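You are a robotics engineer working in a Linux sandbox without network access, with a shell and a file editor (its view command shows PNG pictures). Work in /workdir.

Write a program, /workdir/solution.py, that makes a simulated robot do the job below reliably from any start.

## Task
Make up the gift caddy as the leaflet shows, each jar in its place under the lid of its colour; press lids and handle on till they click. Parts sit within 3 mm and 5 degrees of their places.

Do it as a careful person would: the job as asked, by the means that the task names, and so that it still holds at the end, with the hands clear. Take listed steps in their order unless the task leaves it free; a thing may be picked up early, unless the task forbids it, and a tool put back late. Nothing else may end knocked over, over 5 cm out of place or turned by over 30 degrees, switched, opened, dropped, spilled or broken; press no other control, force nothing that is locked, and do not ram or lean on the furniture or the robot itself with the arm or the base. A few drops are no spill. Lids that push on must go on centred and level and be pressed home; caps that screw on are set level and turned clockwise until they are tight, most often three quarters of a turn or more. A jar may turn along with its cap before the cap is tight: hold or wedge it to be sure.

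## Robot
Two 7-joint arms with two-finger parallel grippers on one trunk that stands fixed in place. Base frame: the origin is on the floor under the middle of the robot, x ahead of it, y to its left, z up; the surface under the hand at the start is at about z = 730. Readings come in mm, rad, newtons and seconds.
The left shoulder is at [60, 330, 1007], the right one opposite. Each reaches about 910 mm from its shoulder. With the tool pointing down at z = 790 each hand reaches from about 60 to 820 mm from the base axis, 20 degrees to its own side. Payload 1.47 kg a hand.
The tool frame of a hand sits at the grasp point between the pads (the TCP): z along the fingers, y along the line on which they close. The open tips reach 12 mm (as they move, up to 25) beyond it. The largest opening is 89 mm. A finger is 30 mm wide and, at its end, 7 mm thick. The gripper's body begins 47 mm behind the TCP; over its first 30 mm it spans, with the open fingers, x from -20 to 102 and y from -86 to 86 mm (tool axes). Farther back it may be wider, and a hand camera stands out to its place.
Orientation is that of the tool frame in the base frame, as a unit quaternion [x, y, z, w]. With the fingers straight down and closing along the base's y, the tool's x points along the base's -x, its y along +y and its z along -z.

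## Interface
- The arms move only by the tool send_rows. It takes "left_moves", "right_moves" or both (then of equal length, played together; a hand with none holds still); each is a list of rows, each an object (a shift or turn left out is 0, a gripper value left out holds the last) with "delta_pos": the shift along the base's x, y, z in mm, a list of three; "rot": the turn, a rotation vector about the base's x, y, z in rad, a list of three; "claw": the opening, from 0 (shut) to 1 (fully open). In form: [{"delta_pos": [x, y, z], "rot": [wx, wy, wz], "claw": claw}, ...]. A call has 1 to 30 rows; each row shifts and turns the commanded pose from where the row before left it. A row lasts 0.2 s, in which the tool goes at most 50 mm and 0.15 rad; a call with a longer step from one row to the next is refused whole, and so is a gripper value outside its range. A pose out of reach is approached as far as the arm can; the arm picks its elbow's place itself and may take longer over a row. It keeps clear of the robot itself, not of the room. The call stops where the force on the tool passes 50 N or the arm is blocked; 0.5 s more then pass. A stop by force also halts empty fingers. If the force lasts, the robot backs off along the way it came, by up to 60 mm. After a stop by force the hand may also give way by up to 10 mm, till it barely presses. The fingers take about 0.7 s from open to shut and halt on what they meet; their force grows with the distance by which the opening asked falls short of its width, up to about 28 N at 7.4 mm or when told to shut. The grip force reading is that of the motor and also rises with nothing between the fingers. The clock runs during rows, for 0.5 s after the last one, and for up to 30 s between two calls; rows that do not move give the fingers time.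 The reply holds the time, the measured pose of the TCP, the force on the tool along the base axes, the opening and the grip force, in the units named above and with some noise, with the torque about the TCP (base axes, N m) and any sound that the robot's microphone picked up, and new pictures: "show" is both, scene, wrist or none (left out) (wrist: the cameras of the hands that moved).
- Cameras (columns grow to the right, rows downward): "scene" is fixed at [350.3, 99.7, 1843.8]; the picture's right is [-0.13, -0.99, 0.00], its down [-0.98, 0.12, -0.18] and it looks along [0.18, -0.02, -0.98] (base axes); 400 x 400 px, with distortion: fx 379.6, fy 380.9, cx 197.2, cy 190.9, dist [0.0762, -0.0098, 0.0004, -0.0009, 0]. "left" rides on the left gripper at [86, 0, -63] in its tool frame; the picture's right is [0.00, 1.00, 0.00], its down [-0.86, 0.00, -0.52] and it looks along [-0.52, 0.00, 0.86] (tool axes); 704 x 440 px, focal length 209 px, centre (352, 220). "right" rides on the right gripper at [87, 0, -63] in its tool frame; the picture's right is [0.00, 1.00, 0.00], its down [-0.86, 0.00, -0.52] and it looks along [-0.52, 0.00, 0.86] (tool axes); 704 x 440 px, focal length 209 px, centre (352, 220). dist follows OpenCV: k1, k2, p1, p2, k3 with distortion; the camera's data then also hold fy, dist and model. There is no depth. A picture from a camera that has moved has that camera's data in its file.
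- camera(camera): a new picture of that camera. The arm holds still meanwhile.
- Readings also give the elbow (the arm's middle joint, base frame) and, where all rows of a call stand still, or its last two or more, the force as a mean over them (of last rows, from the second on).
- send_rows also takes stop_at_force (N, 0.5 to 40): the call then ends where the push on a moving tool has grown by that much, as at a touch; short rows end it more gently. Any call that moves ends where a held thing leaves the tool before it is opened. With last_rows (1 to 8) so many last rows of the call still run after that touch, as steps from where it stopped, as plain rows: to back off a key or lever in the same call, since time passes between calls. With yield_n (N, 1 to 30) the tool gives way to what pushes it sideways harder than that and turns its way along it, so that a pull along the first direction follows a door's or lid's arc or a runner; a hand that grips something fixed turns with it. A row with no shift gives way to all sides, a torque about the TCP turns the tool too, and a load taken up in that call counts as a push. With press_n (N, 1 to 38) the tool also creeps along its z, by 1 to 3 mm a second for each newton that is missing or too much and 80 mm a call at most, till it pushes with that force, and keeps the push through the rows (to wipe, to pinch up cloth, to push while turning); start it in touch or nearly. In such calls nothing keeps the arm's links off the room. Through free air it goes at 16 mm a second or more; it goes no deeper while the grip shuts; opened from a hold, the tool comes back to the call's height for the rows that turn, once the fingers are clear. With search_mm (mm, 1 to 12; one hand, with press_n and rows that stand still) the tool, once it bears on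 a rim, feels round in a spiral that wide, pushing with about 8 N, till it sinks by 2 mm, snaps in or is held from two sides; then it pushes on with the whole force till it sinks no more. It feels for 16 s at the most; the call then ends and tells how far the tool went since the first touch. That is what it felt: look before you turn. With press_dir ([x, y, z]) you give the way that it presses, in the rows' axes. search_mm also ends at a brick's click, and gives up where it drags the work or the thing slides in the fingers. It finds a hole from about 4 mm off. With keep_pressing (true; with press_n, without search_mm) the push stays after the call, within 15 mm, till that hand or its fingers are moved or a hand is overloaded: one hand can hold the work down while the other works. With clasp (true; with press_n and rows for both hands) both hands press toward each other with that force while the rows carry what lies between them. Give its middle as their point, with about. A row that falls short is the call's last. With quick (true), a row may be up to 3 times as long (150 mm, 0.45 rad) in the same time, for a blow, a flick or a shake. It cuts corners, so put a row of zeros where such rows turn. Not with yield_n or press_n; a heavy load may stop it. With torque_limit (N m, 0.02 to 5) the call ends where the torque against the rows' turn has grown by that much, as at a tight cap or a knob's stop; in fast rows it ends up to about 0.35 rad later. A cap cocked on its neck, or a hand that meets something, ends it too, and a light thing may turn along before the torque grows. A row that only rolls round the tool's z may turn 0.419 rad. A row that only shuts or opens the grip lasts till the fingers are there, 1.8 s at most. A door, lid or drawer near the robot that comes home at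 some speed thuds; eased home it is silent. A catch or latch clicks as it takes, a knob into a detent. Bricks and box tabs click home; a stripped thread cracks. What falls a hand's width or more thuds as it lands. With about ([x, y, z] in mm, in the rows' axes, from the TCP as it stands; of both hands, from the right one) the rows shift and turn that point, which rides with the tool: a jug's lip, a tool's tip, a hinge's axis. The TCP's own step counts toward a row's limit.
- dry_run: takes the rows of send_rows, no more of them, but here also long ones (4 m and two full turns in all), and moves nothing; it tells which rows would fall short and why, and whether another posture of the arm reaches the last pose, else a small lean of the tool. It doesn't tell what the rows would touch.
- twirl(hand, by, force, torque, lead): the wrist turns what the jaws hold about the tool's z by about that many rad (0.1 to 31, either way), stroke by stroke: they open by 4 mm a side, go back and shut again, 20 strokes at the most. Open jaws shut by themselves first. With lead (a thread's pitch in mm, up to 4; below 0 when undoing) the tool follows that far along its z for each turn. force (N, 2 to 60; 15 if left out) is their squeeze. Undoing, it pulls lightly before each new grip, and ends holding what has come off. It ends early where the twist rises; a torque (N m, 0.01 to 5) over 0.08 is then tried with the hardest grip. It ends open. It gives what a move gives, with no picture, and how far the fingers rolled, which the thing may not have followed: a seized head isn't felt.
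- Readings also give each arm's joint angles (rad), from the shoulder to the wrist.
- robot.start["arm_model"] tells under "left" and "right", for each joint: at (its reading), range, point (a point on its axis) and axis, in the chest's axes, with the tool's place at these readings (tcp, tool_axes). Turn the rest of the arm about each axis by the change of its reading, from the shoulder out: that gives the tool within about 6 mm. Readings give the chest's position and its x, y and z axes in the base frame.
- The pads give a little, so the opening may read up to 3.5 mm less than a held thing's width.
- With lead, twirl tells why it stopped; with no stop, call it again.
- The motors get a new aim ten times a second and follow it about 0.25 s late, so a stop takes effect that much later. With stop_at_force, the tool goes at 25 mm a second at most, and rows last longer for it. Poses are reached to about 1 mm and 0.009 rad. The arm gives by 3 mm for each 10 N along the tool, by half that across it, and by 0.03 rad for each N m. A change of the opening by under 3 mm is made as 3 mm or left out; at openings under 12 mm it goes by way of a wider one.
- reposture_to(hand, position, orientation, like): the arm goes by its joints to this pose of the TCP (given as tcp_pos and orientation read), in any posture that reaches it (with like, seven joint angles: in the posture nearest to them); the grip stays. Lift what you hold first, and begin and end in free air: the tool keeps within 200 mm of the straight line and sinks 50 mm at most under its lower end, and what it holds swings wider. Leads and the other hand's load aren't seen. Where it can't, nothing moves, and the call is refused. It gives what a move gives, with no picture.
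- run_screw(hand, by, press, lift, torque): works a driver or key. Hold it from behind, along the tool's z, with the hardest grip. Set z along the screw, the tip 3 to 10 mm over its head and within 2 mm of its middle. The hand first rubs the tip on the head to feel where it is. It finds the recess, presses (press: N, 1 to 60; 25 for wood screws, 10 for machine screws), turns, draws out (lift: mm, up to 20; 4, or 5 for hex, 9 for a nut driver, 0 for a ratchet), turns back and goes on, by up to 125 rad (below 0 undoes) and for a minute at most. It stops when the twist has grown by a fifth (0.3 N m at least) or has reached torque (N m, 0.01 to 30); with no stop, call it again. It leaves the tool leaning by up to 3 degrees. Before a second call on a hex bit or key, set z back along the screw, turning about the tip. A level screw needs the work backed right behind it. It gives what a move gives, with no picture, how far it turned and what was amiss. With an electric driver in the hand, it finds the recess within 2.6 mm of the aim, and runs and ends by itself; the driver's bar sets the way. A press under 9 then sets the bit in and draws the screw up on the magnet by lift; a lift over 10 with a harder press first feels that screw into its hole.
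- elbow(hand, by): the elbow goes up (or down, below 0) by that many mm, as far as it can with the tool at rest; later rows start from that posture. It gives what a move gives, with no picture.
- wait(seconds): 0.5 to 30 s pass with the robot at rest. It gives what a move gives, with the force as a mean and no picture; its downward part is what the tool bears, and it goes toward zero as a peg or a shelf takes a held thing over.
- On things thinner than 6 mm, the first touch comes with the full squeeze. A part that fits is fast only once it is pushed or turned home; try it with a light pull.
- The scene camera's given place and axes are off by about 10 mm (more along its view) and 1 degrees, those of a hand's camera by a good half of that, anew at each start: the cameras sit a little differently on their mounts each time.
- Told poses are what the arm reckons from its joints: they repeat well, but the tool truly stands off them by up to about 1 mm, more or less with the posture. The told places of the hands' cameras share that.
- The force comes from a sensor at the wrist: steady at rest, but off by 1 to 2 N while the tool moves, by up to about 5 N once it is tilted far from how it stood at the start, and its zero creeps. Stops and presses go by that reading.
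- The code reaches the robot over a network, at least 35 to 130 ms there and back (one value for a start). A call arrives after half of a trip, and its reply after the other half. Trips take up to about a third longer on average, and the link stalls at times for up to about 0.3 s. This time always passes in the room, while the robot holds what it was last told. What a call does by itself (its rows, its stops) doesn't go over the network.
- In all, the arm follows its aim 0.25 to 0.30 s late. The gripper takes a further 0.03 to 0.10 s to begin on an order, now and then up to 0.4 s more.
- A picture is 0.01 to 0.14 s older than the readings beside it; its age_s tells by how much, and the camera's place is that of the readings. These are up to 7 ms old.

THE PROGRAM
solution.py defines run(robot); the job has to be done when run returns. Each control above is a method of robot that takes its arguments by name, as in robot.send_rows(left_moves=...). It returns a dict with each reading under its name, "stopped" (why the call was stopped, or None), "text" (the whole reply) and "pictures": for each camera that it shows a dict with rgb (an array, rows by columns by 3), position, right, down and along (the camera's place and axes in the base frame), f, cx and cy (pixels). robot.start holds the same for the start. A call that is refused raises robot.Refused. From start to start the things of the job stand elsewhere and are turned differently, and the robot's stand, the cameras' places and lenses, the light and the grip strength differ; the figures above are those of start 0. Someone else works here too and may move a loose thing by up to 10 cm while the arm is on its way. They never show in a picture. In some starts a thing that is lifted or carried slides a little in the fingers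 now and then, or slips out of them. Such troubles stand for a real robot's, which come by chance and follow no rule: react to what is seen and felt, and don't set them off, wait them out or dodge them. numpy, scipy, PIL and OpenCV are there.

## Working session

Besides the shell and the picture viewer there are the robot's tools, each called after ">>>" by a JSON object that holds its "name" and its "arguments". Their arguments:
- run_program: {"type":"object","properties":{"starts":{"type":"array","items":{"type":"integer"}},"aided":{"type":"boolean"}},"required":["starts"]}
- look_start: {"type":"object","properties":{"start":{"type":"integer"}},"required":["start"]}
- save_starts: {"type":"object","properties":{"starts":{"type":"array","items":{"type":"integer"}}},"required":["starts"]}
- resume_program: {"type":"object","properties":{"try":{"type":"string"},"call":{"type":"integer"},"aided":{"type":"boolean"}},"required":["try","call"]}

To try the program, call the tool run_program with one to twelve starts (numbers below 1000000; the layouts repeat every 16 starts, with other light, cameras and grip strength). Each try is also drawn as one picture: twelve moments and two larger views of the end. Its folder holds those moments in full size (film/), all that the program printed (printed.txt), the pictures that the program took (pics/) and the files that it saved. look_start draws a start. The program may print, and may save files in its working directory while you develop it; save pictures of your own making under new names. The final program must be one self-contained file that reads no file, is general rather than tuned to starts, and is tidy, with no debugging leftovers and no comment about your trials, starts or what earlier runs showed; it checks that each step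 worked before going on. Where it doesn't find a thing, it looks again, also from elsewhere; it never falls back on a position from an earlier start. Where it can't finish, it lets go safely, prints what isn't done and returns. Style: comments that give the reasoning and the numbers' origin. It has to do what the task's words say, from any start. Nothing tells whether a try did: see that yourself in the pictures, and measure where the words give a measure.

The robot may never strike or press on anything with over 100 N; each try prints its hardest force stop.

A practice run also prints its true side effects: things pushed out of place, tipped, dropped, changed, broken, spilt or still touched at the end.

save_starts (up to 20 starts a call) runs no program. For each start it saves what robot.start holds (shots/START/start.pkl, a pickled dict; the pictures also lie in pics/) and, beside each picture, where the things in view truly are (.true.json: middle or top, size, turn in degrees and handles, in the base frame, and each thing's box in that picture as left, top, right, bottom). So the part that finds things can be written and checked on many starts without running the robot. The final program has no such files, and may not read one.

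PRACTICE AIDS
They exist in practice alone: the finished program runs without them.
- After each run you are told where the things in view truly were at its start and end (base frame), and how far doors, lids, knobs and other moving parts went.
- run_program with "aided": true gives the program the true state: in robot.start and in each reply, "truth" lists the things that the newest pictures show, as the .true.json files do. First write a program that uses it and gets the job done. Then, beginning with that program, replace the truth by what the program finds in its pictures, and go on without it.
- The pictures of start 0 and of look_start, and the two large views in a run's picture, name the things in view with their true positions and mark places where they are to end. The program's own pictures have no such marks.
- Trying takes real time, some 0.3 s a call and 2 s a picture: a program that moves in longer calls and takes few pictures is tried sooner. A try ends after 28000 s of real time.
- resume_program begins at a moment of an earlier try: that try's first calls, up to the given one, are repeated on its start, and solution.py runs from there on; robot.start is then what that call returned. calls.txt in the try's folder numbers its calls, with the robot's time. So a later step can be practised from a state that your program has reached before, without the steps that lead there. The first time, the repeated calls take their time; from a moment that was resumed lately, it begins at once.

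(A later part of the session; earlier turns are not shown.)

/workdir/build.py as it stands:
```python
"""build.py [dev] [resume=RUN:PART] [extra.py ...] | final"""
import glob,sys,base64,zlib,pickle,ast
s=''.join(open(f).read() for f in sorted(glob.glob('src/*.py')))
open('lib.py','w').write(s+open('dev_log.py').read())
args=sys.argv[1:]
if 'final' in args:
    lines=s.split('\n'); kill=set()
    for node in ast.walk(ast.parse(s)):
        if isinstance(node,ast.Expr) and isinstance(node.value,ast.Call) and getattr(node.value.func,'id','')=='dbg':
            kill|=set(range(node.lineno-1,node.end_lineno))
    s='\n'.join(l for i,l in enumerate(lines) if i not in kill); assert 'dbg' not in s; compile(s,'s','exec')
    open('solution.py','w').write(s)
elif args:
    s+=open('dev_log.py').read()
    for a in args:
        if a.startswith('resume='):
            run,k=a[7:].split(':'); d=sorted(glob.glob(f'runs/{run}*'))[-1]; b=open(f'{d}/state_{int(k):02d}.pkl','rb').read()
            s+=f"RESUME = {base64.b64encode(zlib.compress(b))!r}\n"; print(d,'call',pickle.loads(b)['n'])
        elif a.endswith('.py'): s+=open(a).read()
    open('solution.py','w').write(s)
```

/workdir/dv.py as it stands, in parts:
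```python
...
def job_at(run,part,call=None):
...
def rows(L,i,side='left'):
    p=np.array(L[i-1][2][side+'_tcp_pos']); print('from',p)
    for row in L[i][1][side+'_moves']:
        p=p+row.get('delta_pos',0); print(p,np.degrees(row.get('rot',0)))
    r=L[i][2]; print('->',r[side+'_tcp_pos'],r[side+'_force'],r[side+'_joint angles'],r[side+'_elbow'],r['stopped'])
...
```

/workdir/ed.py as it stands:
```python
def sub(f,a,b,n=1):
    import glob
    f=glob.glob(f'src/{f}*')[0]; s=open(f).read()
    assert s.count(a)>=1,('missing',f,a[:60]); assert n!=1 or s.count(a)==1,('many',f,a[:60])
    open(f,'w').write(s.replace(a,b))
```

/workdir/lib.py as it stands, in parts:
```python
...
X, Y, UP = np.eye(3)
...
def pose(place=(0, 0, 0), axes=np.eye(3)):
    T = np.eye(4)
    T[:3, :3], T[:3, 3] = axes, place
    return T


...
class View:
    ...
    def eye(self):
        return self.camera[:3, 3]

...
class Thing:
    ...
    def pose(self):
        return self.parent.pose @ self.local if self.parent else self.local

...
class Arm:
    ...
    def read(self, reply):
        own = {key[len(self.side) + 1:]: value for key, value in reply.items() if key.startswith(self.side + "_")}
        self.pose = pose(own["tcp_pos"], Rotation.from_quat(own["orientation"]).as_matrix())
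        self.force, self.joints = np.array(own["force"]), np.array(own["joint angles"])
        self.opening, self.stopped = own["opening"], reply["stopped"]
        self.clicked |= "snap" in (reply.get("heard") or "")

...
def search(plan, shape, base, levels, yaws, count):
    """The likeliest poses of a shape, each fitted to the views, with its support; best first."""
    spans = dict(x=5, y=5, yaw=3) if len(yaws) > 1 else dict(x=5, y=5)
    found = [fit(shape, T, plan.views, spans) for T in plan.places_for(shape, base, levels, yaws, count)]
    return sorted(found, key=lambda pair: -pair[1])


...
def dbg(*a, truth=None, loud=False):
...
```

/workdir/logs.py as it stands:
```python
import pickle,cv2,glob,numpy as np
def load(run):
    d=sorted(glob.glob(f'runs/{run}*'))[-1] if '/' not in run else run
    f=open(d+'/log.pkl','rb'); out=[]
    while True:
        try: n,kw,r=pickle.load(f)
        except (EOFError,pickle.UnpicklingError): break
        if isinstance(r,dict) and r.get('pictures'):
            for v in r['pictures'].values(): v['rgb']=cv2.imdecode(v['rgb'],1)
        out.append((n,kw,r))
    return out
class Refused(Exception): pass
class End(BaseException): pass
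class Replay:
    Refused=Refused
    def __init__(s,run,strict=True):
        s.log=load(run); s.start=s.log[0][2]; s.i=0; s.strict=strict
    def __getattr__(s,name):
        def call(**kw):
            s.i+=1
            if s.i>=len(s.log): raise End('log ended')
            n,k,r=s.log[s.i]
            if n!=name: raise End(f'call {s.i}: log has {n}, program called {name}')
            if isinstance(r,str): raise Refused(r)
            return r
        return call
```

```bash
cd /workdir && python - <<'E'
from ed import sub
sub('10','''def inverse(T):
    return pose(-T[:3, 3] @ T[:3, :3], T[:3, :3].T)


''','')
sub('10','''X, Y, UP = np.eye(3)
''','''X, Y, UP = np.eye(3)
inverse = np.linalg.inv
''')
E
grep -v press runs/019_start25/dbg.txt | sed -n '/second short divider: /,/find again/p' | cut -c1-150 | head -50; echo; grep -v press runs/019_start27/dbg.txt | sed -n '/caddy goal/,/long divider: /p' | cut -c1-150 | head -20;  grep -v press runs/019_start27/dbg.txt | sed -n '/orange jar: /,/red lid: /p' | cut -c1-150 | head -30; grep -B3 -A3 REFUSED runs/019_start19/dbg.txt | cut -c1-150
```

```text
 75   168 second short divider: left cost 14.3 tilt 0 x -26 yaw -90 -> -6 [ 0.3  0.2 -0.   2.2  0.   0.7 -1.3]
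 79   178   fit second short divider: 0.84 [-0.4 -0.3  0. ] [ 0.   0.  -0.2]  ERR [-0.2  0.4  0. ]
 81   181   gripped 4.0 [-0.1  0.   0.5] [ 0.1 -0.1  0.2]
 86   193   in hand 2 0.75 0.75  [ 0.1 -0.  -0.8]  ERR [ 0.3  0.3  0.2]
 86   193   held  ERR [ 0.5  0.2 -0.6]
 86   193   fit caddy: 0.81 [ 0.5  0.6  0. ] [ 0.   0.   0.1]  ERR [ 0.1  0.7 -0. ]
 88   198   entered True [ 1.4 -0.7 38.6] [ 0.1 -0.1  0.2]
 89   200   flush [-1.3  0.8 39.7] [ 1.7  0.2  0.6] False
 90   203   level [-0.8  0.9 32.4] [-0.1  0.1 -0.1] False
 91   207   lowered [ 0.9 -1.1  3.1] [ 0.1 -0.5  0. ] True
 91   207 TROUBLE the second short divider doesn't go into its slot
 96   213   in hand 2 0.77 0.77  [-0.4  0.  -1.7]  ERR [ 1.6  0.4  2. ]
 96   213   held  ERR [ 0.7  0.5  0.3]
 96   213   fit caddy: 0.85 [-1.2 -0.5  0. ] [ 0.   0.  -0.1]  ERR [ 0.9  0.3 -0. ]
 98   218   entered True [  2.5   0.6  37.9] [ 0.1  0.3 -0.2]
 99   219   flush [-1.3  0.2 40. ] [ 2.2  1.   0.3] False
100   223   level [-1.3  0.2 32.9] [-0.5  0.5 -0.2] False
101   226   lowered [-0.3 -0.2  0.2] [-1.   0.7  3. ] False
105   231   fit caddy: 0.79 [-1.9  0.1  0. ] [ 0.   0.  -0.5]  ERR [ 0.1  0.4 -0. ]
105   231   fit second short divider: 0.68 [ 0.8 -0.1  0.2] [ 0.   0.1 -0. ]  ERR [ 0.7  1.1  0.2]
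105   231 red jar: left cost 16.9 tilt 15 x -1 yaw -45 -> -15 [ 0.1 -0.3  0.   2.8  0.4  0.4 -1. ]
109   240   fit red jar: 0.55 [-0.6 -0.1  0. ] [ 0.  0.  0.]  ERR [ 0.3  0.3  0. ]
111   245   gripped 54.0 [ 0.3 -0.   0.4] [-0.4  0.4 -0.2]
112   247    [stop] stopped in row 7 (left hand): the held thing left the tool; the commanded pose is now the measured one
112   247 TROUBLE the red jar slipped out of the fingers
112   247 find again red jar

 33    63 caddy goal (-15, 0) -8
 37    91   fit caddy: 0.40 [ 3.6  2.4  0. ] [ 0.  0. -2.]  ERR [-9.7 68.9  0. ]
 39    96   no grip 0.0 None [ 0.6  0.  -0.9]
 41    98 TROUBLE the fingers missed the caddy
 41    98 caddy: left cost 18.1 tilt 0 x -34 yaw 8 -> -8 [ 0.2  0.7  0.   1.5  0.   1.   0.3]
 41    98 caddy goal (-15, 0) -8
 45   102   fit caddy: 0.39 [ 0.3 -2.4  0. ] [ 0.   0.   0.2]  ERR [-9.4 66.5  0. ]
 45   102 TROUBLE the caddy has been moved
 45   102 find again caddy
 51   110   candidate [ 741.8   55.3  730. ] 0.83 True
 51   110 caddy: left cost 18.3 tilt 0 x -34 yaw 8 -> -8 [ 0.3  0.8  0.   1.3 -0.   1.   0.4]
 51   110 caddy goal (-15, 0) -8
 55   117   fit caddy: 0.74 [ 0.3 -0.4  0. ] [ 0.   0.   0.1]  ERR [ 0.1  0.2  0. ]
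 57   121   gripped 6.0 [-0.2  0.   0.1] [-0.6  0.1  0.7]
 60   128   lowered [-1.3 -0.5  1. ] [ 0.   0.6 -1.6] True
 63   131   fit caddy: 0.79 [ 0.3  0.   0. ] [ 0.   0.   0.1]  ERR [ 0.8  0.2  0. ]
 63   131 handle: right cost 32.6 tilt 55 x -42 yaw -0 -> 84 [ 0.4  0.1 -0.3  2.2 -2.5  0.1  2.6]
 63   131 long divider: left cost 13.8 tilt 0 x 0 yaw -90 -> -98 [ 0.4  0.5 -0.   1.8  0.   0.8 -1.2]
191   383 orange jar: left cost 14.6 tilt 0 x 0 yaw -15 -> -60 [-0.1 -0.3  0.   2.7  0.   0.7 -0.3]
194   389   fit orange jar: 0.56 [ 0.3 -0.2  0. ] [ 0.  0.  0.]  ERR [ 0.2 -0.5  0. ]
196   394   gripped 53.2 [-0.3 -0.   0.6] [-0.1  0.1  0. ]
198   399   in hand 1 0.55 0.55  [-1.5 -0.9 -4.2]  ERR [ 0.9 -0.1  4.1]
198   399   fit caddy: 0.87 [ 0.2  0.3  0. ] [ 0.   0.  -0.1]  ERR [ 0.1  0.4 -0. ]
200   405   lowered [ 0.6 -0.4  4.4] [-0.1 -0.3  0.9] True
200   405 TROUBLE the orange jar doesn't go into its cell
205   414   in hand 2 0.57 0.59  [-0.1 -0.  -4.1]  ERR [ 0.9 -0.1  3.9]
205   414   held  ERR [ 0.6 -0.3 -0.2]
205   414   fit caddy: 0.84 [-0.2  0.   0. ] [ 0.   0.   0.1]  ERR [-0.1  0.4 -0. ]
207   419   lowered [-0.5 -0.6  0.3] [-1.1 -0.1  2.5] False
210   423   fit caddy: 0.72 [-0.1 -0.   0. ] [ 0.  0.  0.]  ERR [-0.2  0.4 -0. ]
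210   423   fit orange jar: 0.66 [-0.1  0.   0. ] [ 0.  0. -0.]  ERR [-0.1  0.5 -0. ]
210   423 red lid: left cost 14.1 tilt 38 x -8 yaw -45 -> -30 [ 0.8  0.7  0.   1.9  0.1 -0.1 -0.1]
354   691   fit orange jar: 0.81 [-0.3 -0.2  0. ] [ 0.  0.  0.]  ERR [-0.6  0.1 -0. ]
356   697   lowered [-0.3  0.1  1.3] [ 0.1 -0.1  0.9] True
363   702    [heard] snap
368   708   fit caddy: 0.68 [-0.3  0.2  0. ] [ 0.   0.   0.1]  ERR [-0.6  0.5 -0. ]
368   708   fit orange lid: 0.72 [ 0.7  0.2  0. ] [ 0.  0. -0.]
368   708   miss [-0.   0.8  0. ] True
368   708 card: left cost 25.5 tilt 13 x 28 yaw -90 -> -99 [-0.   0.9  0.   1.   0.   1.  -1.6]
372   716   fit card: 0.81 [ 1.9 -1.3  0. ] [ 0.   0.  -0.1]  ERR [ 0.2 -0.1  0. ]
374   720   gripped 4.0 [-0.3 -0.   0.9] [-2.1 -0.4  0.5]
381   733   in hand 2 0.61 0.62  [-0.  -0.2 -1.3]  ERR [ 0.4  0.4  2.8]
381   733   held  ERR [ 0.4  0.3  1.4]
381   733   fit caddy: 0.84 [ 0.5 -0.2  0. ] [ 0.   0.  -0.1]  ERR [-0.1  0.3 -0. ]
383   742   entered True [ 2.9  2.1  6.2] [-0.1  0.1  0.7]
384   743   flush [-1.8  1.9  6.8] [-0.8 -2.1  1.3] False
385   750   level [-1.5  1.7  1.6] [-0.7 -1.6 -0.7] False
386   751   lowered [ 0.9  1.3 -1.2] [ 0.   0.3 -0.2] False
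 33    67 long divider: left cost 14.1 tilt 0 x 0 yaw -90 -> -91 [ 0.4  0.6  0.   1.7 -0.   0.9 -1.1]
 37    90   fit long divider: 0.91 [ 0.   1.1  0. ] [ 0.  0. -0.]  ERR [ 0.5  1.   0. ]
 39    94   gripped 4.0 [ 0.2 -0.  -0.1] [-0.2  0.3 -0.4]
 43   101    REFUSED reposture_to it found no way there; nothing moved
 45   106   in hand 2 0.84 0.84  [-0.  -1.6  1.2]  ERR [ 0.7  1.   0.2]
 45   106   held  ERR [ 0.6 -0.6  1.4]
 45   106   fit caddy: 0.73 [ 0.  -0.2  0. ] [ 0.  0. -0.]  ERR [ 0.5 -0.5  0. ]
```

```bash
cd /workdir && cat sv.py | head -40; python build.py; cat > t_tmp.py <<'E'
from dv import *
J,L=job_at('019_start25',3)
print([i for i in range(105,125) if isinstance(L[i][2],dict) and L[i][2].get('pictures')])
rows(L,112)
ims=[L[i][2]['pictures']['left']['rgb'] for i in range(113,120) if isinstance(L[i][2],dict) and L[i][2].get('pictures')]
cv2.imwrite('v/a.png',np.vstack([np.hstack(ims[:2]),np.hstack([ims[2],ims[2]*0])])[:,:,::-1])
E
python t_tmp.py
```

```text
import logs,pickle,glob,numpy as np
from lib import *
RUNS={s:(f'010_start{s}' if s<3 else f'011_start{s}') for s in range(15)}
def tool_of(r,h): return pose(r[h+'_tcp_pos'],Rotation.from_quat(r[h+'_orientation']).as_matrix())
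def cam_of(p): return pose(p['position'],Rotation.from_matrix(np.array([p['right'],p['down'],p['along']]).T).as_matrix())
def survey(s):
    L=logs.load(RUNS[s]); out={'left':[],'right':[]}; T={}
    for n,kw,r in L:
        for t in r.get('truth') or []: T[t['name']+(str(int(t['centre'][0])) if 'short' in t['name'] else '')]=t
        if n=='camera':
            h=kw['camera']
            if h!='scene': out[h].append((r['pictures'][h],tool_of(last,h)))
        else: last=r
    return out,T,L[0][2]
def views(s,per_view=False):
    C=pickle.load(open('cal.pkl','rb')); o,T,st=survey(s); V={}
    for h in o:
        mount,pts,cams=C[s,h]
        V[h]=[View(p,c if per_view else t@mount,[b.placed(t) for b in fingers(88.8)+HAND_BODY[:1]]) for (p,t),c in zip(o[h],cams)]
    return V,T
def strength(view,edges,T,solids):
    p,w=view.outline(edges,T); ok=view.shows(p,solids)
    if not ok.any(): return np.zeros(0)
    p,w=p[ok],w[ok]; px=view.project(p); a=unit(view.project(p+w)-px); n=a[:,::-1]*(1,-1)
    c1,c2=lookup(view.smooth,px+.5*n),lookup(view.smooth,px-.5*n); g=np.linalg.norm(c1-c2,axis=1)/(np.linalg.norm(c1+c2,axis=1)/2+60)
    return g/(g+.05)
def true_pose(t):
    n=t['name']; c=np.array(t['centre']); yaw=t['yaw']
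    if 'caddy' in n:
        T=standing(c[0],c[1],730,yaw+90); return shifted(T,4*T[:3,0])
    return standing(c[0],c[1],t['foot_top_z'][0],yaw)
def snap(run,name,k=0,opening=60):
    C=pickle.load(open('cal.pkl','rb')); p=pickle.load(open(sorted(glob.glob(f'runs/{run}*/snap*_{name}.pkl'))[k],'rb'))
    t=pose(p['tcp'],Rotation.from_quat(p['quat']).as_matrix()); v=View(p,t@C[0,p['hand']][0],[b.placed(t) for b in fingers(opening)+HAND_BODY[:1]]); v.tool=t
    return v
def draw(v,items,sc=4,pad=25,size=None,others=(),gain=.75,dots=True):
    P=np.vstack([v.project(v.outline(sh.edges,T)[0]) for sh,T in items]); lo=np.clip(P.min(0)-pad,0,None).astype(int); hi=np.minimum(P.max(0)+pad,(704,440)).astype(int)
    if (hi-lo).min()<5: return np.zeros((size or 100,size or 100,3),np.uint8)
    if size: sc=size/(hi-lo).max()
    im=cv2.resize((255*(v.rgb[lo[1]:hi[1],lo[0]:hi[0]]/255.)**gain).astype(np.uint8),None,fx=sc,fy=sc,interpolation=cv2.INTER_CUBIC)
[105, 109, 115, 117, 119, 121, 123]
from [396.1 262.5 797.6]
[396.1 262.5 827.6] [0. 0. 0.]
[396.1 262.5 827.6] [0. 0. 0.]
[428.1 261.4 833.8] [-0.   0.   2.5]
[460.  260.4 839.9] [-0.   0.   2.5]
[492.  259.3 846.1] [-0.   0.   2.5]
[523.9 258.2 852.3] [-0.   0.   2.5]
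[555.9 257.2 858.4] [-0.   0.   2.5]
[587.8 256.1 864.6] [-0.   0.   2.5]
[619.8 255.  870.8] [-0.   0.   2.5]
[651.7 254.  876.9] [-0.   0.   2.5]
[683.7 252.9 883.1] [-0.   0.   2.5]
[715.6 251.8 889.3] [-0.   0.   2.5]
[747.6 250.7 895.4] [-0.   0.   2.5]
[779.5 249.7 901.6] [-0.   0.   2.5]
[779.5 249.7 901.6] [0. 0. 0.]
[779.5 249.7 901.6] [0. 0. 0.]
-> [549.6, 256.5, 856.7] [0.3, -0.1, -0.4] [0.12, 0.115, 0.007, 2.327, 0.23, 0.48, -0.644] [145.0, 319.0, 1292.1] stopped in row 7 (left hand): the held thing left the tool; the commanded pose is now the measured one
```

View /workdir/v/a.png

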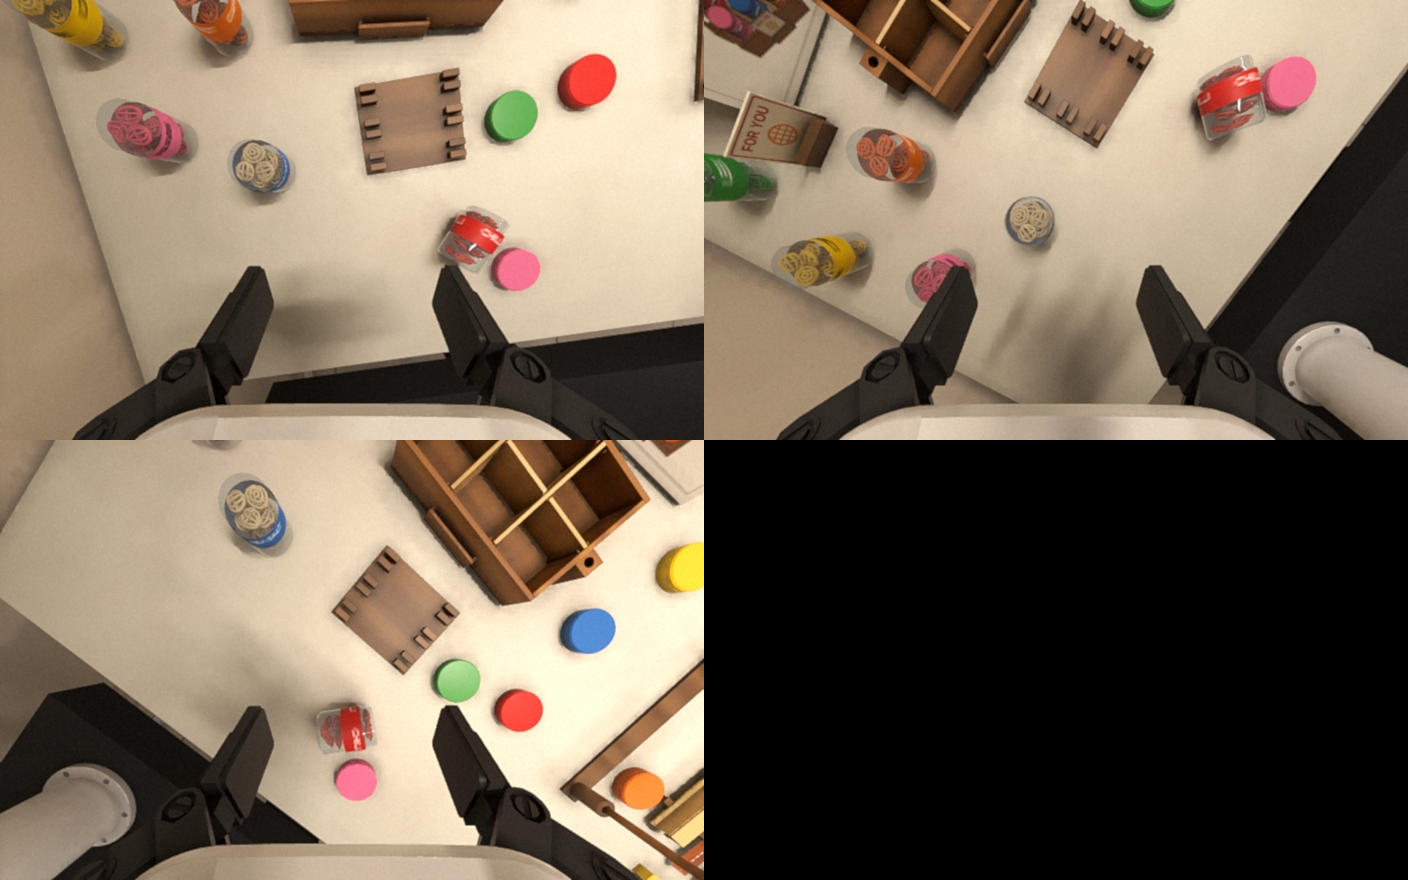

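```bash
cd /workdir && cat > t_tmp.py <<'E'
import glob,re,numpy as np
from collections import defaultdict
D=defaultdict(list);F=defaultdict(list)
for f in sorted(glob.glob('runs/01[789]*/dbg.txt')):
    L=open(f).read().split('\n')
    for i,l in enumerate(L):
        m=re.search(r'^ *(\d+) .*fit (\w+ )*(\w+): ([\d.]+) \[(.*?)\] \[(.*?)\]  ERR \[(.*?)\]',l)
        if m and not ('019' in f and int(m.group(1))>255):
            e=np.linalg.norm(np.array(m.group(7).split(),float)[:2]); s=float(m.group(4))
            (D if e<3 else F)[m.group(3)].append(s)
for k,v in D.items():
    print(k,len(v),np.round(np.percentile(v,(0,1,5,25,50,95)),2).tolist(),'false',sorted(F[k])[-12:])
E
python t_tmp.py
```

```text
divider 242 [0.28, 0.31, 0.56, 0.7, 0.78, 0.93] false [0.23, 0.46, 0.53, 0.55, 0.6, 0.66, 0.67, 0.68, 0.69, 0.71, 0.87]
caddy 580 [0.35, 0.44, 0.54, 0.69, 0.78, 0.9] false [0.06, 0.17, 0.18, 0.39, 0.4, 0.82]
jar 320 [0.31, 0.38, 0.45, 0.55, 0.61, 0.76] false [0.02, 0.07, 0.36, 0.37, 0.65]
lid 165 [0.41, 0.43, 0.48, 0.68, 0.78, 0.9] false [0.03, 0.05, 0.06, 0.09, 0.11]
card 50 [0.42, 0.42, 0.43, 0.57, 0.66, 0.85] false [0.75]
handle 1 [0.69, 0.69, 0.69, 0.69, 0.69, 0.69] false []
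```

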